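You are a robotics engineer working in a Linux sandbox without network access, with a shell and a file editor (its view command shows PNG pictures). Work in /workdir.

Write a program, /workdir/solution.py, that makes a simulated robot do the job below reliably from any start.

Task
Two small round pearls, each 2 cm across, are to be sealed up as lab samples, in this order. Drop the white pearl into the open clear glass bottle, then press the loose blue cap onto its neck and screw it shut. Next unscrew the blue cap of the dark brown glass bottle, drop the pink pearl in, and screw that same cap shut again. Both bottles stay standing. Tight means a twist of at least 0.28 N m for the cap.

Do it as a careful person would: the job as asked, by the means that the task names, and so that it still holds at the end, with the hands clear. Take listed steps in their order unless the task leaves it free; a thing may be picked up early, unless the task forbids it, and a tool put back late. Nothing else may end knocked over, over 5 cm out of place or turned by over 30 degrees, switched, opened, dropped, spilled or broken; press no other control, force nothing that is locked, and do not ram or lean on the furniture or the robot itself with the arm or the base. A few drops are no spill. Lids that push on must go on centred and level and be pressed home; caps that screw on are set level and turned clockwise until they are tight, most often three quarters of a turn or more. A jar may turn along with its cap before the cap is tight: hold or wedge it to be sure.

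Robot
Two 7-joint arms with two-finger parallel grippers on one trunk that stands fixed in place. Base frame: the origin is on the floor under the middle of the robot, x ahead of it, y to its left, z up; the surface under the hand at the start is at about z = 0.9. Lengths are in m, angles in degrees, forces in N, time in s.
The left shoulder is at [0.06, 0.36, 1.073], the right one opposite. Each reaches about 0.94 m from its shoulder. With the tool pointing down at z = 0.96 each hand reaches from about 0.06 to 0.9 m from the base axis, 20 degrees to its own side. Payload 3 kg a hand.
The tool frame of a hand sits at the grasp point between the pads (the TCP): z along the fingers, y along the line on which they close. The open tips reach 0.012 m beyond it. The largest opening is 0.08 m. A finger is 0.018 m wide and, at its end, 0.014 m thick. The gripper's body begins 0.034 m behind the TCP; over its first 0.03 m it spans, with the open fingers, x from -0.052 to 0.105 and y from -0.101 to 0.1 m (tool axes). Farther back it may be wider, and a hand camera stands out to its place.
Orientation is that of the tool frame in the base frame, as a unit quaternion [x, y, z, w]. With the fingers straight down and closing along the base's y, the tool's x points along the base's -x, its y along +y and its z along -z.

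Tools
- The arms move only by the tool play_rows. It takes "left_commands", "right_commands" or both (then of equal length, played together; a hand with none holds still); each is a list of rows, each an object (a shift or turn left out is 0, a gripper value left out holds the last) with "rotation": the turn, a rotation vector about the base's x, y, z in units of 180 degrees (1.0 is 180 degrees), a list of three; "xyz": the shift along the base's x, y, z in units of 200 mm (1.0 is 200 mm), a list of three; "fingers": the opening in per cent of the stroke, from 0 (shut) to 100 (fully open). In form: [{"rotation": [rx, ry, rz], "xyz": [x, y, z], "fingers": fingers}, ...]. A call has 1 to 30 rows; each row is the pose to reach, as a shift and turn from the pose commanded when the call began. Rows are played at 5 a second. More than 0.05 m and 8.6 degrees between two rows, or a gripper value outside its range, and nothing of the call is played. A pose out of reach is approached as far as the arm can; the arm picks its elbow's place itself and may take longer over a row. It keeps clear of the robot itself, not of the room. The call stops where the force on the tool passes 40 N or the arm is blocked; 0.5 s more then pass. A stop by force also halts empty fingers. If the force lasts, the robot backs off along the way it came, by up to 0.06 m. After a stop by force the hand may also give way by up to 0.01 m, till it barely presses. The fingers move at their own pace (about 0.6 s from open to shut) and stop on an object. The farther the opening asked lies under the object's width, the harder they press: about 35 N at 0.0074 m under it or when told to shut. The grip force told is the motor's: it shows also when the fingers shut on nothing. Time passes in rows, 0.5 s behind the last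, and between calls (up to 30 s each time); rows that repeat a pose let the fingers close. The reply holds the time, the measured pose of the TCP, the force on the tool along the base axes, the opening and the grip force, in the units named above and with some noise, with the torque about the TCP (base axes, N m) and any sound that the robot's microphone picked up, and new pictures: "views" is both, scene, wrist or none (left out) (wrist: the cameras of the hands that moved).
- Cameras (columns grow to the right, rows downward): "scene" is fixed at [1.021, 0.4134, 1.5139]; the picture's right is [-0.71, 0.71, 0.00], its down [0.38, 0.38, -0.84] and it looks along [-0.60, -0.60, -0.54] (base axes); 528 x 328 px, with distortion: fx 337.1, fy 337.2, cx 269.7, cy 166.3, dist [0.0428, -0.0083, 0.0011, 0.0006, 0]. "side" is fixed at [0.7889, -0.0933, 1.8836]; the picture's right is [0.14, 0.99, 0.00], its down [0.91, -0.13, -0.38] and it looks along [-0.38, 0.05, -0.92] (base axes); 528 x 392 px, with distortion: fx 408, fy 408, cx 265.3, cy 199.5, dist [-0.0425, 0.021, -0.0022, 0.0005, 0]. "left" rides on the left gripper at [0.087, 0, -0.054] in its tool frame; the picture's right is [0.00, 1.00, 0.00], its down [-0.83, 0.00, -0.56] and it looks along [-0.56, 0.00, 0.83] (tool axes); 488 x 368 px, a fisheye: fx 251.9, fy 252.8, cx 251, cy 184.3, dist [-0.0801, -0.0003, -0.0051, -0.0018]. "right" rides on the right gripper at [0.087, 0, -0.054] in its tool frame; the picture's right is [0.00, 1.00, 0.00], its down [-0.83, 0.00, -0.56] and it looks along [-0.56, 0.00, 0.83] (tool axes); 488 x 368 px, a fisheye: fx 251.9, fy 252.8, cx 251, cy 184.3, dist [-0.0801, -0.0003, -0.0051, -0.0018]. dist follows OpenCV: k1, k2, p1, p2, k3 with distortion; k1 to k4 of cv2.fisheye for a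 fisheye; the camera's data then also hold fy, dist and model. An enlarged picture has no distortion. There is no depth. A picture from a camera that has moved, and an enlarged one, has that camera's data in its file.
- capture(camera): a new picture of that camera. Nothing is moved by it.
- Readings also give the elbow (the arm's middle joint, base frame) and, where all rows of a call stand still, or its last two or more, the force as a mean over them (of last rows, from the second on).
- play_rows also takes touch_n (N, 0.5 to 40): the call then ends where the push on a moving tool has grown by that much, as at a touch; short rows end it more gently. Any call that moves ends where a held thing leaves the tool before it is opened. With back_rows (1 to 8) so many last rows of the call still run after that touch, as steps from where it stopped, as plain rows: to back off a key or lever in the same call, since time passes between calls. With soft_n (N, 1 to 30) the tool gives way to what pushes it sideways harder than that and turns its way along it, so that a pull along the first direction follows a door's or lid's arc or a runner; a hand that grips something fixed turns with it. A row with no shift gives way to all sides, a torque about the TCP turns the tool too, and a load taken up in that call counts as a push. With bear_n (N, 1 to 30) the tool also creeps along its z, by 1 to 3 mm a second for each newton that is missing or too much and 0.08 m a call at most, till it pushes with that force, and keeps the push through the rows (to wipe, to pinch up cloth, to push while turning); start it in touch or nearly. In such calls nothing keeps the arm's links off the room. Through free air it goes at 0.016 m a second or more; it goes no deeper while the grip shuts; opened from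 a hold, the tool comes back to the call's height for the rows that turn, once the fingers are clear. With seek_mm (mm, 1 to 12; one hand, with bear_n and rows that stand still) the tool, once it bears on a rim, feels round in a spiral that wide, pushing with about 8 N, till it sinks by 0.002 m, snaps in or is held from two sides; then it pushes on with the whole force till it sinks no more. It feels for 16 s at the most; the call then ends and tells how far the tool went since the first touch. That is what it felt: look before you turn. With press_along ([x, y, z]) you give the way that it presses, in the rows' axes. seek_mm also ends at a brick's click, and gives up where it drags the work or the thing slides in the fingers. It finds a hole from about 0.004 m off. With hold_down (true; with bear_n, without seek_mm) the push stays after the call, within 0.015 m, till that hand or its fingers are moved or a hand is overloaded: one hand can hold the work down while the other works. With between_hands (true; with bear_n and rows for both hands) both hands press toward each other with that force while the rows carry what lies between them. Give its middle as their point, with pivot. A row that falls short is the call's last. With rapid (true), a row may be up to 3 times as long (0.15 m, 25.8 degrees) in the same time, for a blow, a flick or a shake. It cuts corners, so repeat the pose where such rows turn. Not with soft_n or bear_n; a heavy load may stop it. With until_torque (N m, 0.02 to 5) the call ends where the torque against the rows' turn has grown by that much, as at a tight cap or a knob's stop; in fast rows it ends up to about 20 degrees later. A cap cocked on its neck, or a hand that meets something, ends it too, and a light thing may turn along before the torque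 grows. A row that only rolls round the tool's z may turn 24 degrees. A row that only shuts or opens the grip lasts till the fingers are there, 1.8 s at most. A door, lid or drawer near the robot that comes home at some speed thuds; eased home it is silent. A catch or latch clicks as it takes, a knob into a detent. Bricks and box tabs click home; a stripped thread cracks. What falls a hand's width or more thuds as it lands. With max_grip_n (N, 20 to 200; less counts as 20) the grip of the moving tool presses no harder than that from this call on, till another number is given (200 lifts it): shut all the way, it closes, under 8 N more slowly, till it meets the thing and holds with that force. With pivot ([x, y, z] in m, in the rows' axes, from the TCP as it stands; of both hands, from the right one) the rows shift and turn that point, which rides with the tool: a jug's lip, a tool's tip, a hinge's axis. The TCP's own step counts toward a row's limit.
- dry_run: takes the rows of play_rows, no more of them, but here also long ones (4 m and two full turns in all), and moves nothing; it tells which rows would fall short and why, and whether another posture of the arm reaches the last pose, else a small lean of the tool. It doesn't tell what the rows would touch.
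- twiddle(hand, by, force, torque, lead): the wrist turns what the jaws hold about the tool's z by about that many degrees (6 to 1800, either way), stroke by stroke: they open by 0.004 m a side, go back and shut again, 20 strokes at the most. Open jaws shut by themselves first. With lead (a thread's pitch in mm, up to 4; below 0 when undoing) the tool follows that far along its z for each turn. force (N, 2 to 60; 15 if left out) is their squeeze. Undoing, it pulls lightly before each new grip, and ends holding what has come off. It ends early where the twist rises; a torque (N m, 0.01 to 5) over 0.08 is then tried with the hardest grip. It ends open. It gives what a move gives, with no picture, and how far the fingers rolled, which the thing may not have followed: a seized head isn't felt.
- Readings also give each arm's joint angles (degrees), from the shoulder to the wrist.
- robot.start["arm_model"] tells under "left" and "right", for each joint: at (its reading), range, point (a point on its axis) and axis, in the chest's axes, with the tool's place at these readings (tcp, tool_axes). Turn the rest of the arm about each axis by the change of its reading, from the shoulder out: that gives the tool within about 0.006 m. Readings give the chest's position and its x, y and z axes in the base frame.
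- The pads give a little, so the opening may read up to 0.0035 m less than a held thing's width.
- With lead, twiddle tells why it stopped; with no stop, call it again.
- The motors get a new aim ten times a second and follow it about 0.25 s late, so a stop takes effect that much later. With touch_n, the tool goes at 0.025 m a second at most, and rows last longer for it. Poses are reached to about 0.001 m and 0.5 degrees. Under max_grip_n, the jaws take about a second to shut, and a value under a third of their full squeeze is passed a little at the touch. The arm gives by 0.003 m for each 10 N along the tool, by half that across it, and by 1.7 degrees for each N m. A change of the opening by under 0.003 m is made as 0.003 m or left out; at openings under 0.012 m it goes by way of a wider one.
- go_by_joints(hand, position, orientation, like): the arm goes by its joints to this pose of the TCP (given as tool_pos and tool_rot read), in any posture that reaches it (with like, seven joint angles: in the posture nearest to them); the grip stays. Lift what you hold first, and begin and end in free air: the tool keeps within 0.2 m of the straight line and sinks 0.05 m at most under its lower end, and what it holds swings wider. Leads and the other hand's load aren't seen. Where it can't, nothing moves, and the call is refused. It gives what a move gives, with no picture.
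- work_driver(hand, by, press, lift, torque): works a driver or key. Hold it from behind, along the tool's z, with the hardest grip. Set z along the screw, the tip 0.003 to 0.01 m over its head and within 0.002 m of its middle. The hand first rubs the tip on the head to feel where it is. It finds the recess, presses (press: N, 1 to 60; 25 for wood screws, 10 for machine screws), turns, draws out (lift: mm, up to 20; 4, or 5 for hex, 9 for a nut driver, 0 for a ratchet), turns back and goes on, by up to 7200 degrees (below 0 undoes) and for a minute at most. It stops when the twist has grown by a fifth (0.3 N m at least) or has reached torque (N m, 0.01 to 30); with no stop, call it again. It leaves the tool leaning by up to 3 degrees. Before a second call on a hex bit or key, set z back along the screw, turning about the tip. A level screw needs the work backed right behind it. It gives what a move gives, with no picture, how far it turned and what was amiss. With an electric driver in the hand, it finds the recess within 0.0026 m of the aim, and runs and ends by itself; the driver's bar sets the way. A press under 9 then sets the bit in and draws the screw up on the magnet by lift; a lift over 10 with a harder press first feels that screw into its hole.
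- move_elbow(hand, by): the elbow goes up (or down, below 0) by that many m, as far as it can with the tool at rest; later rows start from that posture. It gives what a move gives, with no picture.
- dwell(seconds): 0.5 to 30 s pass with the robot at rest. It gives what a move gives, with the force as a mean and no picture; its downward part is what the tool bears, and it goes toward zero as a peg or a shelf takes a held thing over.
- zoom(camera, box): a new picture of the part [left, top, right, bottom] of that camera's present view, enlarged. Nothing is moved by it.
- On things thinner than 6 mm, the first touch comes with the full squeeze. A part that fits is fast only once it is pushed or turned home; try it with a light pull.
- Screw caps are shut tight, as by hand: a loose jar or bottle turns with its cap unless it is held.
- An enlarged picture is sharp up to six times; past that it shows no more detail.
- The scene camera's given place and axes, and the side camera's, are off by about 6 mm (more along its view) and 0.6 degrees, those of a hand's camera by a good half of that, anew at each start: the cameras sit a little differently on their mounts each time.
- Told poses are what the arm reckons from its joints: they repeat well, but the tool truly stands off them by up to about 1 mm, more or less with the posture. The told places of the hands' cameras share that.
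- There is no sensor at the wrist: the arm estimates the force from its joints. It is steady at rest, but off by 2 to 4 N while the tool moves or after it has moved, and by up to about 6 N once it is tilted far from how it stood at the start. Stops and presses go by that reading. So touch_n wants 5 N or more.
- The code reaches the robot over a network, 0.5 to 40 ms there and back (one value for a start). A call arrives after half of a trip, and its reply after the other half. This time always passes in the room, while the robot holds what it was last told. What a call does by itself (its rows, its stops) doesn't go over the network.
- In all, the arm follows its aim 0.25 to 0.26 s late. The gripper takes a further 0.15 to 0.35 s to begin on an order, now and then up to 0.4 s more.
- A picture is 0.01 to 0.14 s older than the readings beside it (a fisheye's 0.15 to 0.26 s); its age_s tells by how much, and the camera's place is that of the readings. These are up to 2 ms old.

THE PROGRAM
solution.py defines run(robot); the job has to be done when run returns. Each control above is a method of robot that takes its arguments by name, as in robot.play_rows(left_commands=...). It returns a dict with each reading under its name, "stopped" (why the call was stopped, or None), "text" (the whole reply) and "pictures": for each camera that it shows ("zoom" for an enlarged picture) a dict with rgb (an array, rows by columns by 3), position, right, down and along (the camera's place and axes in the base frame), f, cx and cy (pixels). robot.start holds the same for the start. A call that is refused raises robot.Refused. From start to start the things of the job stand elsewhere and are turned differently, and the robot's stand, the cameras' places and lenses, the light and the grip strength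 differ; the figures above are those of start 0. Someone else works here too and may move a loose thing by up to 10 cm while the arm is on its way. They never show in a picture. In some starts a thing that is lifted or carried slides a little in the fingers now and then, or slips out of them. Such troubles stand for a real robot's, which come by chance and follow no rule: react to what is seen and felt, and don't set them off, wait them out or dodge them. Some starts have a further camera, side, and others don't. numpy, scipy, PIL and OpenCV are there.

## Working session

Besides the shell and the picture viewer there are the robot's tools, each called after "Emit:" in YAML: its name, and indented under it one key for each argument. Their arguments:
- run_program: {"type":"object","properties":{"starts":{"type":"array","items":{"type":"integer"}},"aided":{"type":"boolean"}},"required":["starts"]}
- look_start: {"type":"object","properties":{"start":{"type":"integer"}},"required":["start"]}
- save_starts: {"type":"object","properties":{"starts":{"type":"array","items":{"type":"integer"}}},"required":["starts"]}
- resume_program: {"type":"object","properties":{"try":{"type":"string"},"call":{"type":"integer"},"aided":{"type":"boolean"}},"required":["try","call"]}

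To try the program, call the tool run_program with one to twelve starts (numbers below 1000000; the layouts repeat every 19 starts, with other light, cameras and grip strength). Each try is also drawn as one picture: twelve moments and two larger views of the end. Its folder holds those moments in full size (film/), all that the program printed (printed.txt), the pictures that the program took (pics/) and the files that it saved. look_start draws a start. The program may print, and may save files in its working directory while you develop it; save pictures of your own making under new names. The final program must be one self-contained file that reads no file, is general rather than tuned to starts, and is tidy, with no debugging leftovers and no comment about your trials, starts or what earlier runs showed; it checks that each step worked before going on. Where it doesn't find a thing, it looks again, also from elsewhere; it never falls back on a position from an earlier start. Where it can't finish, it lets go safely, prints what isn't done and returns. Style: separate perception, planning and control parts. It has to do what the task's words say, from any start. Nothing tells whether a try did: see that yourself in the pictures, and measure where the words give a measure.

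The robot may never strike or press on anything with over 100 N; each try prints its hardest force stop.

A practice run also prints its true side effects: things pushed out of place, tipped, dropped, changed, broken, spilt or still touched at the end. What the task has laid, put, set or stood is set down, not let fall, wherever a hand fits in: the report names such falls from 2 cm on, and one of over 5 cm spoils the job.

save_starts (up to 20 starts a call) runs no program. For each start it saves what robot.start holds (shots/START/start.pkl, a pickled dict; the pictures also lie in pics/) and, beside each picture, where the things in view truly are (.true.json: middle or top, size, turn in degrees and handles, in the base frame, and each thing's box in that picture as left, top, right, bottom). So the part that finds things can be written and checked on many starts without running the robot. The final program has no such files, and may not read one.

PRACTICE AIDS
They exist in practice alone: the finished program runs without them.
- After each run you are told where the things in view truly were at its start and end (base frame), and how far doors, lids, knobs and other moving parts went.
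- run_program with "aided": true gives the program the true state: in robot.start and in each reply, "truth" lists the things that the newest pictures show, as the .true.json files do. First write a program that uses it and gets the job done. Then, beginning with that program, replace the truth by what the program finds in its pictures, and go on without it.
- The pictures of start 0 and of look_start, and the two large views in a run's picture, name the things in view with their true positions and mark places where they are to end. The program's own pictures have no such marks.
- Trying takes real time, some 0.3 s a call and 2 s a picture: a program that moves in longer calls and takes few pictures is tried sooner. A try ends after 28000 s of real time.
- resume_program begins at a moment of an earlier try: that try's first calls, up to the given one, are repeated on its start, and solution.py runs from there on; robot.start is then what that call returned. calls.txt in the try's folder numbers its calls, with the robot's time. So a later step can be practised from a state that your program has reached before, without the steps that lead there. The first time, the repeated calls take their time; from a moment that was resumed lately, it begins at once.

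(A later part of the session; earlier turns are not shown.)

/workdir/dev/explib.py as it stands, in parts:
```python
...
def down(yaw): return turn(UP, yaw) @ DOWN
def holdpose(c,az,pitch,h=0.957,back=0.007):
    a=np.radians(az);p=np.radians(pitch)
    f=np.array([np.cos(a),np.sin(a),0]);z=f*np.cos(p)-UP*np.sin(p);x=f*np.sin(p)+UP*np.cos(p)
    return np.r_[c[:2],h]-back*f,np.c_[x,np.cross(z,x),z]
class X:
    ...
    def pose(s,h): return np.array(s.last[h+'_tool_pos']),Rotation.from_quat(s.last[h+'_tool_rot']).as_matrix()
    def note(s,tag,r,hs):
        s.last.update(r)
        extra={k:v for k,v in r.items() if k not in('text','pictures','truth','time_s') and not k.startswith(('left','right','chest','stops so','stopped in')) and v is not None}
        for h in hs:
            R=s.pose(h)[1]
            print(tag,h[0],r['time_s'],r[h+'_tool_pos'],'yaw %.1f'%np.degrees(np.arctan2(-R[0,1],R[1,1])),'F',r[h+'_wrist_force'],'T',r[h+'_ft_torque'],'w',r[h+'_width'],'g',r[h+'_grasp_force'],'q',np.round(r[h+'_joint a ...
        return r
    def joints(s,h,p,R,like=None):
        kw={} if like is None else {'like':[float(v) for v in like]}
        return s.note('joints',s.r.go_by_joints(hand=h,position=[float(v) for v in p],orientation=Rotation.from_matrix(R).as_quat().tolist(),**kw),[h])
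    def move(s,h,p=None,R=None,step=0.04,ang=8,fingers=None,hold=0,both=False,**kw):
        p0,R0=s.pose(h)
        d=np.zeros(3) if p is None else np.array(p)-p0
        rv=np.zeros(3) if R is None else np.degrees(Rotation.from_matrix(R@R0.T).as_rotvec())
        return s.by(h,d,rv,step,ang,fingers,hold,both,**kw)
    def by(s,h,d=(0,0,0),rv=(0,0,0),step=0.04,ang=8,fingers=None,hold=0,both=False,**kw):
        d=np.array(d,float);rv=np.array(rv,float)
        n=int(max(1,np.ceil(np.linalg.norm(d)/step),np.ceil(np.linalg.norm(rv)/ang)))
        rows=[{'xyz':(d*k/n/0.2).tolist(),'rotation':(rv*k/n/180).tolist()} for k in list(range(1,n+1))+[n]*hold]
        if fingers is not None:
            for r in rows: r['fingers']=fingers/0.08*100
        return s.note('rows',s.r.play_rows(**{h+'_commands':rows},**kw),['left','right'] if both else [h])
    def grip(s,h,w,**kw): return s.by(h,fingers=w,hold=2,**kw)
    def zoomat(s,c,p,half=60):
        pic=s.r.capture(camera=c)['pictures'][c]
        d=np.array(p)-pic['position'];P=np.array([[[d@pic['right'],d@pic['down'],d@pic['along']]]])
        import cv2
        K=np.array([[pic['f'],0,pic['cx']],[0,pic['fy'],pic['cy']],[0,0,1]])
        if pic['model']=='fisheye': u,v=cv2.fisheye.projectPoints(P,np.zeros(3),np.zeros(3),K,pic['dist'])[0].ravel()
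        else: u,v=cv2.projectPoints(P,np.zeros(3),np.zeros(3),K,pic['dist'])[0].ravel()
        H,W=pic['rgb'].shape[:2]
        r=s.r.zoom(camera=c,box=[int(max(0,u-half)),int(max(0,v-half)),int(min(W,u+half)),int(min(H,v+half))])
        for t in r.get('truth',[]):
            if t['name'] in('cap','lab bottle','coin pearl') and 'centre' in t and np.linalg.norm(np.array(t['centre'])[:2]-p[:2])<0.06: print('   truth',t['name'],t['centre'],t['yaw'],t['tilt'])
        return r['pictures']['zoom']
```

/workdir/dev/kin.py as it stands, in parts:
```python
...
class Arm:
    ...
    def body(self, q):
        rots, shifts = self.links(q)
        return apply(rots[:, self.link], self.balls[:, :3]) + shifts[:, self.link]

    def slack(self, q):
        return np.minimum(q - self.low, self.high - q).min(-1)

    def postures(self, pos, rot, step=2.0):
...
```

View /workdir/view/a.png

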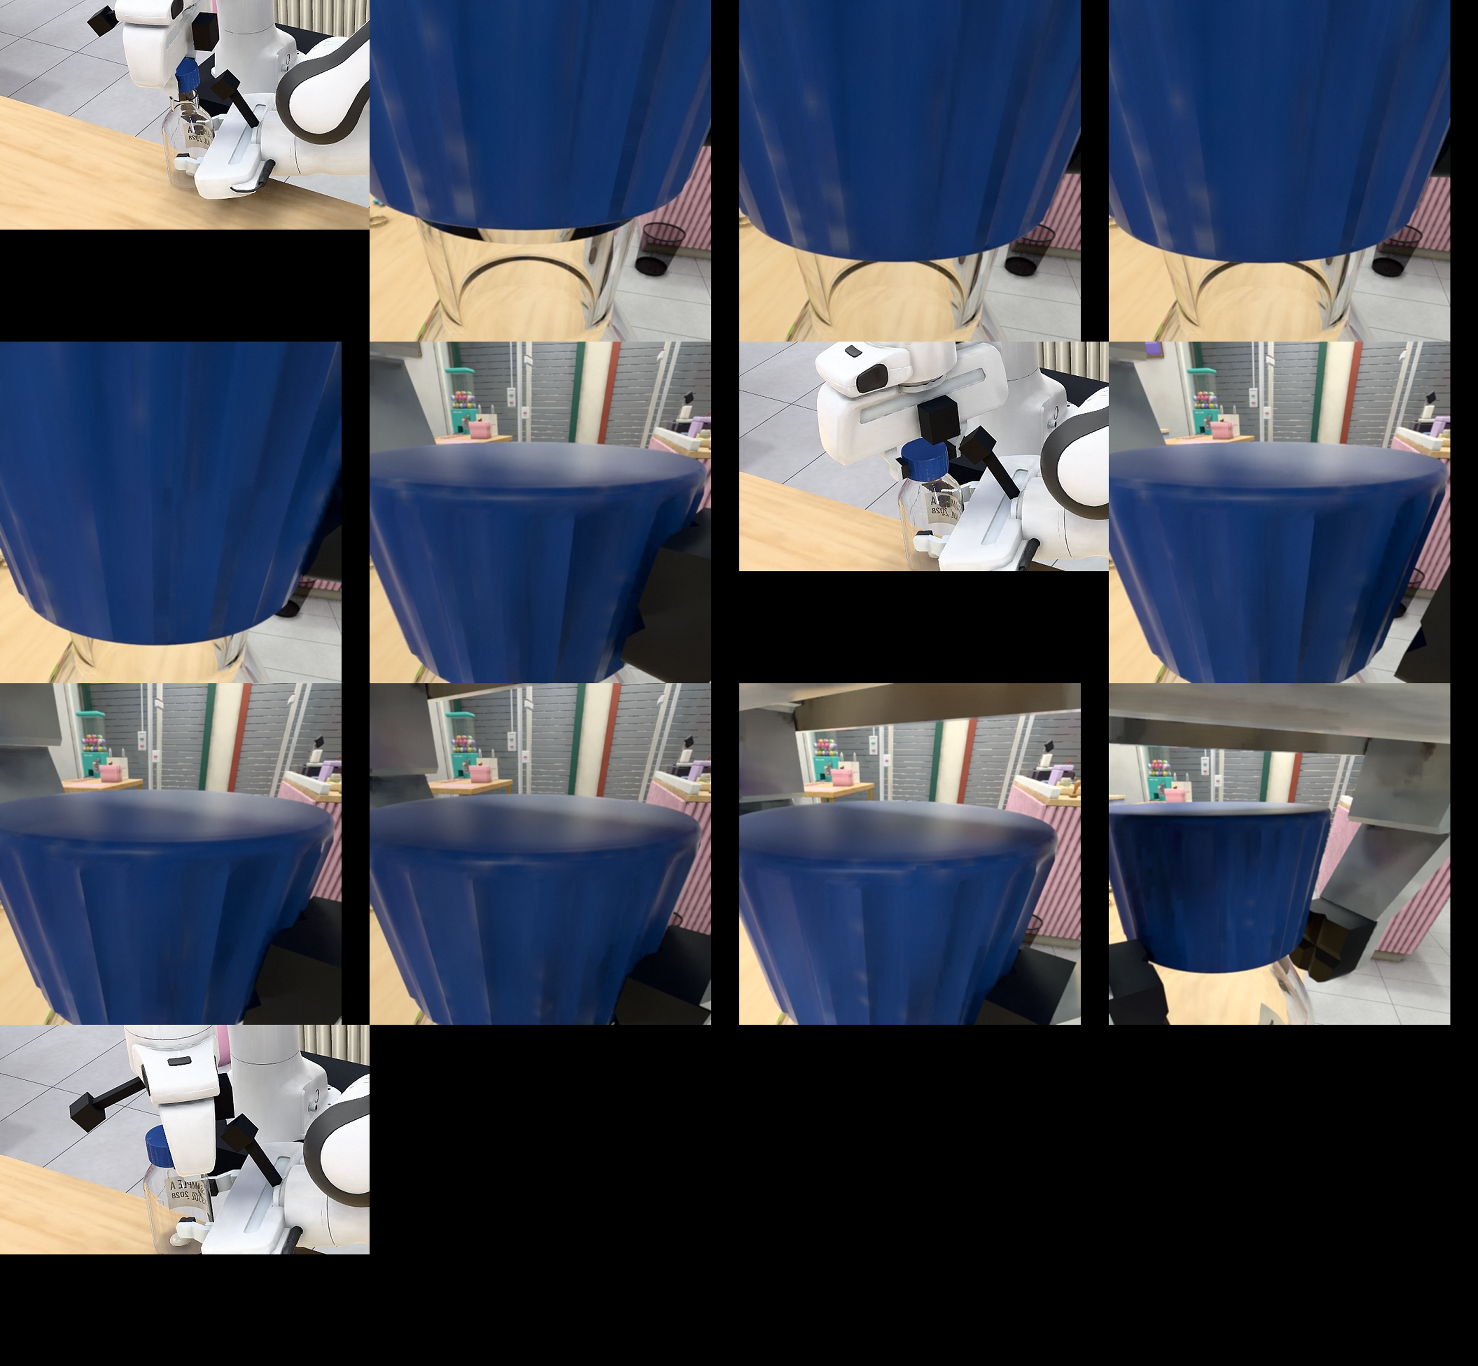

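```bash
cd /workdir/dev; sed -i "s/in('cap','lab bottle','coin pearl') and/in('cap','lab bottle') and/" explib.py; cat > e2.py <<'E'
def run(robot):
    x=X(robot)
    x.note('dwell',robot.dwell(seconds=0.5),['left','right'])
    C=np.array([0.5445,-0.161]); c3=np.r_[C,1.03]
    def truth():
        for t in robot.dwell(seconds=0.5).get('truth',[]):
            if t['name'] in('cap','lab bottle') and 'centre' in t and np.linalg.norm(np.array(t['centre'])[:2]-C)<0.06: print('   truth',t['name'],t['centre'],t['yaw'],t['tilt'])
    x.zoomat('scene',c3,40)
    x.move('right',np.r_[C+[0.002,-0.001],1.056],down(140),step=0.01)
    x.by('right',(0,0,-0.03),step=0.003,touch_n=6)
    r=x.by('right',hold=4,bear_n=15,seek_mm=5,both=True); print(r['text'][-500:])
    truth()
    x.by('right',rv=(0,0,-70),ang=7,until_torque=0.3,both=True)
    truth()
    x.by('right',(0,0,0.004))
    x.grip('right',0.056)
    for k in range(7):
        x.by('right',rv=(0,0,70 ),ang=20)
        x.move('right',np.r_[x.pose('right')[0][:2],1.037],down(140))
        x.grip('right',0)
        r=x.by('right',rv=(0,0,-70),ang=5,until_torque=0.25,both=True)
        truth()
        if r['stopped']: break
        x.grip('right',0.056)
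    for k in range(10):
        x.by('right',rv=(0,0,-2),hold=2,both=True)
        truth()
    x.zoomat('scene',c3,40)
E
cat kin.py explib.py e2.py > ../solution.py
```

```text
(no output)
```

Emit:
resume_program:
  try: "005_start10"
  call: 39
  aided: true

```text
start 10: the program ran to its end; ended at 112 s after 50 calls; force stops 0; side effects: lab bottle is still touched; lab bottle/cap is still touched; picture: runs/007_start10/film.png
truly, at the start (base frame, m): coin pearl middle [0.61, -0.231, 0.906], turned -158.0 degrees; lab bottle top [0.545, -0.161, 0.905], turned -90.0 degrees; lab bottle middle [0.545, -0.161, 0.968], turned -90.0 degrees; lab bottle middle [0.567, 0.27, 0.968], turned 93.0 degrees; coin pearl middle [0.868, 0.167, 0.906], turned -150.0 degrees; lab bottle top [0.567, 0.27, 0.905], turned 93.0 degrees; cap middle [0.567, 0.27, 1.029], turned 93.0 degrees; cap middle [0.71, -0.17, 0.913], turned 90.0 degrees
truly, at the end (base frame, m): lab bottle middle [0.543, -0.162, 0.968], turned -90.0 degrees; lab bottle middle [0.567, 0.27, 0.968], turned 93.0 degrees; coin pearl middle [0.868, 0.167, 0.906], turned -150.0 degrees; lab bottle top [0.567, 0.27, 0.905], turned 93.0 degrees; cap middle [0.543, -0.162, 1.031], turned -4.0 degrees; resin pendant middle [0.84, -0.14, 0.902], turned 90.0 degrees; resin bear keyring middle [0.832, -0.26, 0.915], turned 83.0 degrees; dice keyring middle [0.826, -0.322, 0.909], turned 83.0 degrees; resin pendant middle [0.915, -0.14, 0.902], turned 90.0 degrees; swivel clasp middle [0.829, -0.384, 0.903], turned 84.0 degrees; leather fob middle [0.95, -0.24, 0.902], turned -175.0 degrees; flower charm middle [0.829, -0.446, 0.904], turned 89.0 degrees; cap middle [0.567, 0.27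, 1.029], turned 93.0 degrees; leather fob middle [0.95, -0.295, 0.902], turned -173.0 degrees
0.8, -1.9] T [0.0, 0.07, 0.13] w 0.0468 g 28.2 q [18, -2, 5, 126, 1, 56, -105] 
   truth lab bottle [0.543, -0.162, 0.968] -90.0 0
   truth cap [0.543, -0.162, 1.031] 8.0 0
rows l 100.8 [0.5416, -0.1547, 0.9562] yaw 104.7 F [3.1, 0.8, 0.1] T [-0.05, 0.18, -0.33] w 0.0675 g 27.8 q [4, 35, 40, 112, 128, 39, 14] {}
rows r 100.8 [0.5431, -0.1617, 1.0361] yaw 124.8 F [0.4, -0.1, -0.1] T [-0.01, 0.1, 0.25] w 0.0468 g 28.3 q [18, -2, 5, 126, 1, 56, -103] 
   truth lab bottle [0.543, -0.162, 0.968] -90.0 0
   truth cap [0.543, -0.162, 1.031] 6.0 0
rows l 102.9 [0.5416, -0.1547, 0.9562] yaw 104.7 F [3.2, 0.7, 0.4] T [-0.03, 0.19, -0.35] w 0.0675 g 28.2 q [4, 35, 40, 112, 128, 39, 14] {}
rows r 102.9 [0.5431, -0.1617, 1.0361] yaw 123.0 F [0.2, 1.2, -0.1] T [-0.09, 0.16, 0.25] w 0.0468 g 27.7 q [18, -2, 5, 127, 1, 56, -101] 
   truth lab bottle [0.543, -0.162, 0.968] -90.0 0
   truth cap [0.543, -0.162, 1.031] 4.0 0
rows l 105.0 [0.5416, -0.1547, 0.9562] yaw 104.7 F [3.0, 0.8, 0.3] T [-0.04, 0.18, -0.32] w 0.0675 g 28.2 q [4, 35, 40, 112, 128, 39, 14] {}
rows r 105.0 [0.5431, -0.1618, 1.036] yaw 120.9 F [-0.2, 0.5, 0.4] T [0.0, 0.08, 0.26] w 0.0468 g 27.9 q [17, -2, 5, 127, 1, 56, -99] 
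   truth lab bottle [0.543, -0.162, 0.968] -90.0 0
   truth cap [0.543, -0.162, 1.031] 2.0 0
rows l 107.1 [0.5416, -0.1547, 0.9562] yaw 104.7 F [3.3, 0.8, 0.3] T [-0.04, 0.19, -0.34] w 0.0675 g 28.2 q [4, 35, 40, 112, 128, 39, 14] {}
rows r 107.1 [0.5431, -0.1618, 1.036] yaw 119.1 F [-0.7, 0.3, -1.6] T [-0.09, -0.01, 0.32] w 0.0468 g 28.3 q [17, -2, 5, 127, 1, 56, -97] 
   truth lab bottle [0.543, -0.162, 0.968] -90.0 0
   truth cap [0.543, -0.162, 1.031] 1.0 0
rows l 109.2 [0.5416, -0.1547, 0.9562] yaw 104.7 F [3.1, 0.6, 0.2] T [-0.05, 0.18, -0.33] w 0.0675 g 27.7 q [4, 35, 40, 112, 128, 39, 14] {}
rows r 109.2 [0.5431, -0.1618, 1.036] yaw 116.8 F [-0.9, 0.5, 0.7] T [0.06, -0.05, 0.23] w 0.0468 g 28.3 q [17, -2, 5, 127, 1, 56, -95] 
   truth lab bottle [0.543, -0.162, 0.968] -90.0 0
   truth cap [0.543, -0.162, 1.031] -2.0 0
rows l 111.3 [0.5416, -0.1547, 0.9562] yaw 104.7 F [3.1, 0.9, 0.3] T [-0.05, 0.19, -0.33] w 0.0675 g 28.0 q [4, 35, 40, 112, 128, 39, 14] {}
rows r 111.3 [0.543, -0.1618, 1.036] yaw 115.2 F [-1.4, -0.9, -1.2] T [0.18, -0.01, 0.23] w 0.0468 g 27.7 q [17, -2, 5, 127, 1, 56, -93] 
   truth lab bottle [0.543, -0.162, 0.968] -90.0 0
   truth cap [0.543, -0.162, 1.031] -4.0 0
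   truth lab bottle [0.543, -0.162, 0.968] -90.0 0
   truth cap [0.543, -0.162, 1.031] -4.0 0
```

```bash
cd /workdir; cat runs/007_start10/printed.txt | sed 's/ q \[[^]]*\]//' | cut -c1-330
```

```text
dwell l 43.9 [0.5433, -0.1538, 0.9568] yaw 104.9 F [2.4, 2.8, 0.9] T [-0.07, 0.13, -0.45] w 0.0675 g 28.1 {}
dwell r 43.9 [0.5445, -0.1604, 1.0703] yaw 105.2 F [1.3, 0.7, -0.2] T [-0.09, 0.13, 0.11] w 0.0472 g 28.1 
   truth lab bottle [0.544, -0.161, 0.968] -90.0 0
   truth cap [0.545, -0.161, 1.067] -165.0 1
rows r 45.5 [0.5467, -0.1623, 1.0564] yaw 139.9 F [0.1, -1.3, -1.7] T [0.27, 0.05, 0.24] w 0.0472 g 28.2 {}
rows r 46.6 [0.5469, -0.1623, 1.0521] yaw 139.8 F [2.8, 0.8, -0.5] T [0.03, 0.41, 0.17] w 0.0472 g 28.4 {'stopped': "stopped in row 3 (right hand): the force on the tool changed by as much as was asked; the commanded pose now lies on the row's line, as far along as the tool got"}
rows l 56.1 [0.5417, -0.1546, 0.9565] yaw 104.8 F [-0.1, 1.6, 0.2] T [-0.09, 0.07, -0.17] w 0.0675 g 28.3 {'stopped': 'stopped in row 5 (right hand): it sank and bears again, or is held from two sides; the commanded pose is now the measured one', 'the right tool went since the first touch': [-0.0046, 0.0013, -0.0156]}
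rows r 56.1 [0.5425, -0.161, 1.0365] yaw 140.8 F [0.6, 1.6, 0.7] T [0.13, -0.09, 0.12] w 0.0472 g 28.4 
dth: 0.0472
right_grasp_force: 28.4
right_joint angles: [19.9, -2.4, 2.8, 126.8, -1.1, 55.2, -117.6]
right_elbow: [0.1238, -0.3331, 1.3921]
right joints allow a turn about the tool's z of: [230.0, -90.0]
the right tool went since the first touch: [-0.0046, 0.0013, -0.0156]
chest position: [-0.0, -0.0, 1.0731]
chest axes: [[1.0, 0.0, 0.0], [0.0, 1.0, 0.0], [0.0, 0.0, 1.0]]
stopped in row 5 (right hand): it sank and bears again, or is held from two sides; the commanded pose is now the measured one
   truth lab bottle [0.543, -0.162, 0.968] -90.0 0
   truth cap [0.543, -0.162, 1.033] -129.0 0
rows l 60.0 [0.5416, -0.1547, 0.9565] yaw 104.6 F [0.4, 1.2, 0.0] T [-0.04, 0.08, -0.2] w 0.0675 g 28.4 {}
rows r 60.0 [0.5424, -0.161, 1.0354] yaw 71.0 F [-1.2, -0.1, -0.9] T [0.02, -0.13, 0.11] w 0.0472 g 28.1 
   truth lab bottle [0.543, -0.162, 0.968] -90.0 0
   truth cap [0.543, -0.162, 1.033] 161.0 0
rows r 61.8 [0.5424, -0.1616, 1.0372] yaw 71.0 F [0.9, 0.2, -6.6] T [0.03, 0.03, 0.01] w 0.0472 g 27.6 {}
rows r 64.1 [0.5424, -0.1611, 1.0357] yaw 71.0 F [0.9, -0.6, -1.7] T [0.12, 0.15, 0.1] w 0.0562 g 0.0 {}
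rows r 65.4 [0.5424, -0.1613, 1.0404] yaw 141.5 F [1.0, 0.1, -1.4] T [0.09, 0.07, 0.15] w 0.0562 g 0.0 {}
rows r 66.1 [0.5429, -0.1609, 1.037] yaw 139.7 F [0.8, -0.1, -0.7] T [0.22, 0.22, 0.26] w 0.0562 g 0.0 {}
rows r 67.9 [0.5429, -0.161, 1.037] yaw 139.3 F [-0.7, -0.1, -0.1] T [0.22, 0.04, 0.24] w 0.0464 g 28.4 {}
rows l 71.2 [0.5416, -0.1545, 0.9564] yaw 104.6 F [1.8, 2.1, 0.3] T [-0.04, 0.11, -0.23] w 0.0675 g 28.3 {}
rows r 71.2 [0.5425, -0.1614, 1.0362] yaw 69.6 F [0.9, 2.0, -1.2] T [-0.05, 0.19, 0.35] w 0.0464 g 27.9 
   truth lab bottle [0.543, -0.162, 0.968] -90.0 0
   truth cap [0.543, -0.162, 1.032] 92.0 0
rows r 73.7 [0.5425, -0.1614, 1.0362] yaw 69.2 F [-0.4, 0.8, -2.4] T [0.1, -0.01, 0.22] w 0.0562 g 0.1 {}
rows r 75.0 [0.5427, -0.1611, 1.0362] yaw 139.7 F [0.2, 0.0, 0.4] T [0.13, 0.0, 0.26] w 0.0562 g 0.0 {}
rows r 75.7 [0.5428, -0.1611, 1.0374] yaw 139.5 F [0.2, 0.0, -1.2] T [0.03, -0.02, 0.23] w 0.0562 g 0.0 {}
rows r 77.4 [0.5427, -0.1611, 1.0374] yaw 139.8 F [0.6, -1.4, -0.5] T [0.22, 0.07, 0.2] w 0.0464 g 28.1 {}
rows l 81.9 [0.5417, -0.1547, 0.9569] yaw 104.6 F [1.0, 0.5, 1.6] T [-0.14, 0.2, -0.19] w 0.0675 g 28.3 {}
rows r 81.9 [0.5428, -0.1613, 1.0372] yaw 69.8 F [0.2, 0.7, -2.6] T [0.04, 0.0, 0.11] w 0.0464 g 27.8 
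   truth lab bottle [0.543, -0.162, 0.969] -90.0 0
   truth cap [0.543, -0.162, 1.032] 21.0 0
rows r 85.1 [0.543, -0.1612, 1.0376] yaw 69.8 F [0.6, -2.2, -0.8] T [0.3, 0.09, 0.11] w 0.0562 g 0.1 {}
rows r 86.4 [0.5432, -0.1613, 1.0376] yaw 140.1 F [-0.1, 0.6, -1.8] T [-0.07, -0.07, 0.08] w 0.0562 g 0.1 {}
rows r 87.1 [0.5432, -0.1615, 1.0363] yaw 139.8 F [0.2, -1.8, 0.6] T [0.18, 0.09, -0.04] w 0.0562 g 0.1 {}
rows r 89.3 [0.5433, -0.1616, 1.0363] yaw 139.8 F [-0.7, -2.3, 0.9] T [0.21, -0.03, -0.06] w 0.0468 g 28.2 {}
rows l 90.3 [0.5416, -0.1547, 0.9562] yaw 104.8 F [3.0, 0.7, 0.4] T [-0.02, 0.19, -0.29] w 0.0675 g 27.7 {'stopped': 'stopped in row 3 (right hand): the torque grew by the amount asked; the commanded pose is now the measured one'}
rows r 90.3 [0.5433, -0.1617, 1.0362] yaw 134.6 F [0.0, 0.0, -2.5] T [0.09, 0.04, 0.14] w 0.0468 g 27.6 
   truth lab bottle [0.543, -0.162, 0.968] -90.0 0
   truth cap [0.543, -0.162, 1.031] 16.0 0
rows l 92.4 [0.5416, -0.1547, 0.9562] yaw 104.7 F [3.0, 0.7, 0.2] T [-0.02, 0.19, -0.33] w 0.0675 g 28.1 {}
rows r 92.4 [0.5432, -0.1616, 1.0362] yaw 133.1 F [1.3, -1.8, -1.2] T [0.15, 0.24, 0.23] w 0.0468 g 28.3 
   truth lab bottle [0.543, -0.162, 0.968] -90.0 0
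   truth cap [0.543, -0.162, 1.031] 15.0 0
rows l 94.5 [0.5416, -0.1547, 0.9562] yaw 104.7 F [3.0, 0.7, 0.3] T [-0.02, 0.18, -0.33] w 0.0675 g 27.8 {}
rows r 94.5 [0.5432, -0.1617, 1.0362] yaw 131.0 F [0.2, 1.2, -0.3] T [0.01, 0.03, 0.27] w 0.0468 g 28.4 
   truth lab bottle [0.543, -0.162, 0.968] -90.0 0
   truth cap [0.543, -0.162, 1.031] 12.0 0
rows l 96.6 [0.5416, -0.1547, 0.9562] yaw 104.7 F [3.3, 0.8, 0.2] T [-0.03, 0.2, -0.35] w 0.0675 g 27.6 {}
rows r 96.6 [0.5432, -0.1617, 1.0361] yaw 128.8 F [0.0, 0.3, -1.5] T [0.01, 0.08, 0.31] w 0.0468 g 27.9 
   truth lab bottle [0.543, -0.162, 0.968] -90.0 0
   truth cap [0.543, -0.162, 1.031] 10.0 0
rows l 98.7 [0.5416, -0.1547, 0.9562] yaw 104.7 F [3.1, 0.9, 0.2] T [-0.04, 0.19, -0.33] w 0.0675 g 27.7 {}
rows r 98.7 [0.5432, -0.1617, 1.0361] yaw 127.0 F [-0.4, -0.8, -1.9] T [0.0, 0.07, 0.13] w 0.0468 g 28.2 
   truth lab bottle [0.543, -0.162, 0.968] -90.0 0
   truth cap [0.543, -0.162, 1.031] 8.0 0
rows l 100.8 [0.5416, -0.1547, 0.9562] yaw 104.7 F [3.1, 0.8, 0.1] T [-0.05, 0.18, -0.33] w 0.0675 g 27.8 {}
rows r 100.8 [0.5431, -0.1617, 1.0361] yaw 124.8 F [0.4, -0.1, -0.1] T [-0.01, 0.1, 0.25] w 0.0468 g 28.3 
   truth lab bottle [0.543, -0.162, 0.968] -90.0 0
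   truth cap [0.543, -0.162, 1.031] 6.0 0
rows l 102.9 [0.5416, -0.1547, 0.9562] yaw 104.7 F [3.2, 0.7, 0.4] T [-0.03, 0.19, -0.35] w 0.0675 g 28.2 {}
rows r 102.9 [0.5431, -0.1617, 1.0361] yaw 123.0 F [0.2, 1.2, -0.1] T [-0.09, 0.16, 0.25] w 0.0468 g 27.7 
   truth lab bottle [0.543, -0.162, 0.968] -90.0 0
   truth cap [0.543, -0.162, 1.031] 4.0 0
rows l 105.0 [0.5416, -0.1547, 0.9562] yaw 104.7 F [3.0, 0.8, 0.3] T [-0.04, 0.18, -0.32] w 0.0675 g 28.2 {}
rows r 105.0 [0.5431, -0.1618, 1.036] yaw 120.9 F [-0.2, 0.5, 0.4] T [0.0, 0.08, 0.26] w 0.0468 g 27.9 
   truth lab bottle [0.543, -0.162, 0.968] -90.0 0
   truth cap [0.543, -0.162, 1.031] 2.0 0
rows l 107.1 [0.5416, -0.1547, 0.9562] yaw 104.7 F [3.3, 0.8, 0.3] T [-0.04, 0.19, -0.34] w 0.0675 g 28.2 {}
rows r 107.1 [0.5431, -0.1618, 1.036] yaw 119.1 F [-0.7, 0.3, -1.6] T [-0.09, -0.01, 0.32] w 0.0468 g 28.3 
   truth lab bottle [0.543, -0.162, 0.968] -90.0 0
   truth cap [0.543, -0.162, 1.031] 1.0 0
rows l 109.2 [0.5416, -0.1547, 0.9562] yaw 104.7 F [3.1, 0.6, 0.2] T [-0.05, 0.18, -0.33] w 0.0675 g 27.7 {}
rows r 109.2 [0.5431, -0.1618, 1.036] yaw 116.8 F [-0.9, 0.5, 0.7] T [0.06, -0.05, 0.23] w 0.0468 g 28.3 
   truth lab bottle [0.543, -0.162, 0.968] -90.0 0
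   truth cap [0.543, -0.162, 1.031] -2.0 0
rows l 111.3 [0.5416, -0.1547, 0.9562] yaw 104.7 F [3.1, 0.9, 0.3] T [-0.05, 0.19, -0.33] w 0.0675 g 28.0 {}
rows r 111.3 [0.543, -0.1618, 1.036] yaw 115.2 F [-1.4, -0.9, -1.2] T [0.18, -0.01, 0.23] w 0.0468 g 27.7 
   truth lab bottle [0.543, -0.162, 0.968] -90.0 0
   truth cap [0.543, -0.162, 1.031] -4.0 0
   truth lab bottle [0.543, -0.162, 0.968] -90.0 0
   truth cap [0.543, -0.162, 1.031] -4.0 0
```

```bash
cd /workdir/dev; tail -2 ../runs/007_start10/calls.txt; cat > e2.py <<'E'
def run(robot):
    x=X(robot)
    C=np.array([0.5445,-0.161]); c3=np.r_[C,1.03]
    x.zoomat('scene',c3,40)
    x.note=lambda tag,r,hs:(x.last.update(r),r)[1]
    def line(r):
        R=x.pose('right')[1]
        T=[(t['name'][:3],t['centre'],t['yaw']) for t in r.get('truth',[]) if t['name'] in('cap','lab bottle') and 'centre' in t and np.linalg.norm(np.array(t['centre'])[:2]-C)<0.06]
        print('yaw %.1f'%np.degrees(np.arctan2(-R[0,1],R[1,1])),r['right_tool_pos'][2],'TzR',r['right_ft_torque'][2],'TzL',r['left_ft_torque'][2],r['right_width'],r['left_width'],T,r.get('heard'),r['stopped'])
    for k in range(4):
        x.grip('right',0.056)
        x.move('right',np.r_[x.pose('right')[0][:2],1.035],down(140),ang=20)
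        line(x.grip('right',0,max_grip_n=200))
        for j in range(9):
            r=x.by('right',rv=(0,0,-8),ang=4); line(r)
            if r['right_ft_torque'][2]>1.5: return
E
cat kin.py explib.py e2.py > ../solution.py
```

```text
88 112.3 s capture
89 112.3 s zoom
```

Emit:
resume_program:
  try: "007_start10"
  call: 89
  aided: true

```text
start 10: the program ran to its end; ended at 167 s after 50 calls; force stops 0; side effects: lab bottle is still touched; lab bottle/cap is still touched; picture: runs/008_start10/film.png
truly, at the start (base frame, m): coin pearl middle [0.61, -0.231, 0.906], turned -158.0 degrees; lab bottle top [0.545, -0.161, 0.905], turned -90.0 degrees; lab bottle middle [0.545, -0.161, 0.968], turned -90.0 degrees; lab bottle middle [0.567, 0.27, 0.968], turned 93.0 degrees; coin pearl middle [0.868, 0.167, 0.906], turned -150.0 degrees; lab bottle top [0.567, 0.27, 0.905], turned 93.0 degrees; cap middle [0.567, 0.27, 1.029], turned 93.0 degrees; cap middle [0.71, -0.17, 0.913], turned 90.0 degrees
truly, at the end (base frame, m): lab bottle middle [0.543, -0.161, 0.968], turned -92.0 degrees; lab bottle middle [0.567, 0.27, 0.968], turned 93.0 degrees; coin pearl middle [0.868, 0.167, 0.906], turned -150.0 degrees; lab bottle top [0.567, 0.27, 0.905], turned 93.0 degrees; cap middle [0.543, -0.161, 1.029], turned 157.0 degrees; resin pendant middle [0.84, -0.14, 0.902], turned 90.0 degrees; resin bear keyring middle [0.832, -0.26, 0.915], turned 83.0 degrees; dice keyring middle [0.826, -0.322, 0.909], turned 83.0 degrees; resin pendant middle [0.915, -0.14, 0.902], turned 90.0 degrees; swivel clasp middle [0.829, -0.384, 0.903], turned 84.0 degrees; leather fob middle [0.95, -0.24, 0.902], turned -175.0 degrees; flower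 charm middle [0.829, -0.446, 0.904], turned 89.0 degrees; cap middle [0.567, 0.27, 1.029], turned 93.0 degrees; leather fob middle [0.95, -0.295, 0.902], turned -173.0 degrees
TzL -0.19 0.0464 0.0675 [('lab', [0.543, -0.162, 0.968], -91.0), ('cap', [0.543, -0.162, 1.029], -163.0)] None None
yaw 115.7 1.0349 TzR 0.21 TzL -0.16 0.0464 0.0675 [('lab', [0.543, -0.162, 0.968], -91.0), ('cap', [0.543, -0.162, 1.029], -171.0)] None None
yaw 108.0 1.0348 TzR 0.05 TzL -0.27 0.0464 0.0675 [('lab', [0.543, -0.162, 0.968], -91.0), ('cap', [0.543, -0.162, 1.029], -179.0)] None None
yaw 100.3 1.0347 TzR 0.54 TzL -0.47 0.0464 0.0675 [('lab', [0.543, -0.162, 0.968], -91.0), ('cap', [0.543, -0.162, 1.029], 174.0)] None None
yaw 92.4 1.0347 TzR 0.53 TzL -0.57 0.0464 0.0675 [('lab', [0.543, -0.162, 0.968], -91.0), ('cap', [0.543, -0.162, 1.029], 166.0)] None None
yaw 84.6 1.0347 TzR 0.62 TzL -0.67 0.0464 0.0675 [('lab', [0.543, -0.162, 0.968], -91.0), ('cap', [0.543, -0.161, 1.029], 158.0)] None None
yaw 77.9 1.0348 TzR 1.29 TzL -1.23 0.046 0.0675 [('lab', [0.543, -0.161, 0.968], -92.0), ('cap', [0.543, -0.161, 1.029], 157.0)] None None
yaw 69.7 1.0352 TzR 1.12 TzL -1.15 0.0468 0.0675 [('lab', [0.543, -0.162, 0.968], -92.0), ('cap', [0.543, -0.162, 1.029], 157.0)] None None
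yaw 139.8 1.0351 TzR 0.23 TzL -0.14 0.0468 0.0675 [('lab', [0.543, -0.162, 0.968], -91.0), ('cap', [0.543, -0.162, 1.029], 159.0)] None None
yaw 133.6 1.0352 TzR 1.18 TzL -1.16 0.046 0.0675 [('lab', [0.542, -0.161, 0.968], -93.0), ('cap', [0.542, -0.161, 1.029], 157.0)] None None
yaw 125.4 1.0353 TzR 0.98 TzL -1.04 0.0468 0.0675 [('lab', [0.542, -0.162, 0.968], -92.0), ('cap', [0.542, -0.161, 1.029], 157.0)] None None
yaw 117.7 1.0354 TzR 1.02 TzL -1.06 0.0472 0.0675 [('lab', [0.542, -0.161, 0.968], -92.0), ('cap', [0.543, -0.161, 1.029], 157.0)] None None
yaw 109.1 1.0354 TzR 0.78 TzL -0.66 0.046 0.0675 [('lab', [0.542, -0.161, 0.968], -92.0), ('cap', [0.543, -0.161, 1.029], 157.0)] None None
yaw 101.9 1.0352 TzR 1.3 TzL -1.09 0.0464 0.0675 [('lab', [0.542, -0.161, 0.968], -92.0), ('cap', [0.543, -0.161, 1.029], 157.0)] None None
yaw 93.5 1.0352 TzR 1.01 TzL -1.24 0.0472 0.0675 [('lab', [0.543, -0.161, 0.968], -92.0), ('cap', [0.543, -0.161, 1.029], 157.0)] None None
yaw 85.1 1.0352 TzR 0.8 TzL -0.85 0.0464 0.0675 [('lab', [0.543, -0.161, 0.968], -92.0), ('cap', [0.543, -0.161, 1.029], 157.0)] None None
yaw 78.2 1.0352 TzR 1.27 TzL -1.36 0.046 0.0675 [('lab', [0.543, -0.161, 0.968], -93.0), ('cap', [0.543, -0.161, 1.029], 157.0)] None None
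yaw 69.6 1.0354 TzR 1.2 TzL -1.07 0.0468 0.0675 [('lab', [0.543, -0.161, 0.968], -92.0), ('cap', [0.543, -0.161, 1.029], 157.0)] None None
```

```bash
cd /workdir/dev; cat > e3.py <<'E'
def run(robot):
    x=X(robot)
    C=np.array([0.567,0.27]); c3=np.r_[C,1.03]
    def line(r):
        R=x.pose('left')[1]
        T=[(t['name'][:3],t['centre'],t['yaw']) for t in r.get('truth',[]) if t['name'] in('cap','lab bottle') and 'centre' in t and np.linalg.norm(np.array(t['centre'])[:2]-C)<0.06]
        print('yaw %.1f'%np.degrees(np.arctan2(-R[0,1],R[1,1])),r['left_tool_pos'][2],'F',r['left_wrist_force'][2],'TzL',r['left_ft_torque'][2],'TzR',r['right_ft_torque'][2],r['left_width'],r['right_width'],T,r.get('heard'),r['stopped'])
    x.move('left',np.r_[C,1.12],down(0),fingers=0.065)
    x.move('left',np.r_[C,1.035],down(0),step=0.02)
    x.grip('left',0)
    x.note=lambda tag,r,hs:(x.last.update(r),r)[1]
    line(x.by('left',(0,0,-0.008),step=0.002))
    for j in range(4): line(x.by('left',rv=(0,0,6),ang=3))
    for j in range(4): line(x.by('left',rv=(0,0,-6),ang=3))
    line(x.by('left',(0,0,0.008),step=0.002))
    x.grip('left',0.065)
    x.move('left',np.r_[C,1.12],down(0))
    x.move('left',[0.55,0.45,1.2],down(0))
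    az=75
    p,Rh=holdpose(C,az,4,h=0.958,back=0.004)
    A=x.A['right']
    q=A.postures(p,Rh); B=A.body(q); low=(B[...,2]-A.balls[:,3]).min(1)
    score=np.minimum(A.slack(q),30)+np.minimum(low-0.9,0.04)*500-np.abs(q-A.at).sum(1)*0.02
    q0=q[np.argmax(score)]; print('hold posture',q0.round(),low[np.argmax(score)])
    pre=p-0.07*Rh[:,2]
    q=A.postures(pre+[0,0,0.22],Rh);q1=q[np.argmin(np.linalg.norm(q-q0,axis=1))]; print(q1.round())
    del x.note
    x.joints('right',pre+[0,0,0.22],Rh,q1)
    x.move('right',pre,Rh,step=0.03)
    x.zoomat('right',np.r_[C,0.98],150)
    x.move('right',p,Rh,step=0.01,touch_n=10)
    x.move('right',p,Rh)
    x.grip('right',0)
    x.zoomat('scene',np.r_[C,1.0],40)
    R=down(az+180-35)
    x.move('left',np.r_[C,1.15],R)
    x.move('left',np.r_[C,1.035],R,step=0.02)
    x.grip('left',0)
    x.zoomat('scene',np.r_[C,1.0],40)
    x.note=lambda tag,r,hs:(x.last.update(r),r)[1]
    z=1.035
    for j in range(7): line(x.by('left',rv=(0,0,10),ang=5))
    for k in range(6):
        x.grip('left',0.056)
        z+=0.0007
        x.move('left',np.r_[x.pose('left')[0][:2],z],R,ang=20)
        x.grip('left',0)
        line(x.by('left',rv=(0,0,70),ang=8))
        line(x.by('left',(0,0,0.002)))
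        if k<5: line(x.by('left',(0,0,-0.002)))
    line(x.by('left',(0,0,0.03),step=0.003,touch_n=10))
    x.zoomat('scene',np.r_[C,1.0],40)
    x.zoomat('right',np.r_[C,1.03],150)
    x.by('left',(0,0,0.04))
    x.zoomat('left',np.r_[C,1.036],80)
E
cat kin.py explib.py e3.py > ../solution.py
```

```text
(no output)
```

Emit:
run_program:
  starts: [10]
  aided: true

```text
start 10: the program ran to its end; ended at 101 s after 80 calls; force stops 0; side effects: lab bottle is still touched; lab bottle/cap is still touched; picture: runs/009_start10/film.png
truly, at the start (base frame, m): coin pearl middle [0.61, -0.231, 0.906], turned -158.0 degrees; lab bottle top [0.545, -0.161, 0.905], turned -90.0 degrees; lab bottle middle [0.545, -0.161, 0.968], turned -90.0 degrees; lab bottle middle [0.567, 0.27, 0.968], turned 93.0 degrees; coin pearl middle [0.868, 0.167, 0.906], turned -150.0 degrees; lab bottle top [0.567, 0.27, 0.905], turned 93.0 degrees; cap middle [0.567, 0.27, 1.029], turned 93.0 degrees; cap middle [0.71, -0.17, 0.913], turned 90.0 degrees
truly, at the end (base frame, m): coin pearl middle [0.61, -0.231, 0.906], turned -158.0 degrees; lab bottle top [0.545, -0.161, 0.905], turned -90.0 degrees; lab bottle middle [0.545, -0.161, 0.968], turned -90.0 degrees; lab bottle middle [0.569, 0.269, 0.968], turned 92.0 degrees; coin pearl middle [0.868, 0.167, 0.906], turned -150.0 degrees; lab bottle top [0.569, 0.268, 0.905], turned 92.0 degrees; cap middle [0.566, 0.271, 1.105], turned -139.0 degrees; flat-nose pliers moving handle middle [0.899, 0.2, 0.905], turned to 5.0 degrees (shut 0.0, open 30.0); round-nose pliers moving handle middle [0.907, 0.285, 0.905], turned to 5.0 degrees (shut 0.0, open 30.0); flat-nose pliers middle [0.889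, 0.228, 0.905], turned 170.0 degrees; round-nose pliers middle [0.885, 0.31, 0.905], turned -175.0 degrees; blank pendant middle [0.92, 0.42, 0.901], turned 175.0 degrees; blank pendant middle [0.92, 0.47, 0.901], turned 176.0 degrees; blank pendant middle [0.92, 0.52, 0.901], turned -173.0 degrees
truly, parts that move: flat-nose pliers moving handle turns from 0 (shut) to 30 (open) degrees: 5 at the start, 5 to 5 on the way, 5 at the end; round-nose pliers moving handle turns from 0 (shut) to 30 (open) degrees: 5 at the start, 5 to 5 on the way, 5 at the end
4 0.0679 [('lab', [0.568, 0.27, 0.968], 92.0), ('cap', [0.567, 0.27, 1.03], -128.0)] None None
yaw -70.0 1.0365 F -0.6 TzL -0.06 TzR 0.45 0.0472 0.0679 [('lab', [0.568, 0.27, 0.968], 92.0), ('cap', [0.568, 0.27, 1.031], -58.0)] None None
yaw -70.0 1.0367 F -3.7 TzL 0.06 TzR 0.36 0.0472 0.0679 [('lab', [0.568, 0.27, 0.968], 92.0), ('cap', [0.567, 0.27, 1.031], -58.0)] None None
yaw -70.0 1.0365 F -1.4 TzL 0.07 TzR 0.31 0.0472 0.0679 [('lab', [0.568, 0.27, 0.968], 92.0), ('cap', [0.567, 0.27, 1.031], -58.0)] None None
yaw -70.0 1.0389 F 1.8 TzL 0.07 TzR 0.39 0.0464 0.0679 [('lab', [0.568, 0.269, 0.968], 92.0), ('cap', [0.567, 0.27, 1.032], 11.0)] None None
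yaw -70.0 1.0389 F -0.9 TzL 0.11 TzR 0.47 0.0464 0.0679 [('lab', [0.568, 0.27, 0.968], 92.0), ('cap', [0.567, 0.27, 1.032], 11.0)] None None
yaw -70.0 1.0389 F 3.8 TzL 0.03 TzR 0.43 0.0464 0.0679 [('lab', [0.568, 0.27, 0.968], 92.0), ('cap', [0.567, 0.27, 1.032], 11.0)] None None
yaw -70.0 1.0369 F 0.1 TzL -0.01 TzR 0.5 0.0464 0.0675 [('lab', [0.568, 0.27, 0.968], 92.0), ('cap', [0.567, 0.27, 1.033], 81.0)] None None
yaw -70.0 1.0374 F -3.0 TzL -0.01 TzR 0.39 0.0464 0.0675 [('lab', [0.567, 0.27, 0.969], 92.0), ('cap', [0.567, 0.27, 1.033], 81.0)] None None
yaw -69.9 1.0372 F 1.5 TzL -0.01 TzR 0.47 0.0464 0.0675 [('lab', [0.568, 0.27, 0.968], 92.0), ('cap', [0.567, 0.271, 1.033], 81.0)] None None
yaw -70.0 1.0391 F 0.4 TzL 0.04 TzR 0.27 0.0468 0.0675 [('lab', [0.568, 0.269, 0.968], 92.0), ('cap', [0.568, 0.27, 1.034], 152.0)] None None
yaw -70.0 1.0392 F -3.8 TzL 0.03 TzR 0.26 0.0468 0.0675 [('lab', [0.568, 0.27, 0.968], 92.0), ('cap', [0.567, 0.27, 1.034], 152.0)] None None
yaw -70.0 1.0391 F 0.7 TzL 0.04 TzR 0.2 0.0468 0.0675 [('lab', [0.568, 0.27, 0.968], 92.0), ('cap', [0.567, 0.27, 1.034], 152.0)] None None
yaw -69.9 1.0389 F 0.5 TzL 0.06 TzR 0.05 0.0468 0.0675 [('lab', [0.568, 0.269, 0.968], 92.0), ('cap', [0.568, 0.271, 1.034], -139.0)] None None
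yaw -69.9 1.0397 F -0.8 TzL 0.01 TzR 0.23 0.0468 0.0675 [('lab', [0.568, 0.27, 0.968], 92.0), ('cap', [0.567, 0.271, 1.035], -139.0)] None None
yaw -70.0 1.0699 F -1.4 TzL 0.03 TzR 0.2 0.0468 0.0675 [('lab', [0.57, 0.269, 0.968], 92.0), ('cap', [0.566, 0.271, 1.065], -139.0)] None None
   truth lab bottle [0.57, 0.269, 0.968] 92.0 1
   truth cap [0.566, 0.271, 1.065] -139.0 1
   truth lab bottle [0.57, 0.269, 0.968] 92.0 1
   truth cap [0.566, 0.271, 1.065] -139.0 1
   truth lab bottle [0.569, 0.269, 0.968] 92.0 1
   truth cap [0.566, 0.271, 1.105] -139.0 1
```

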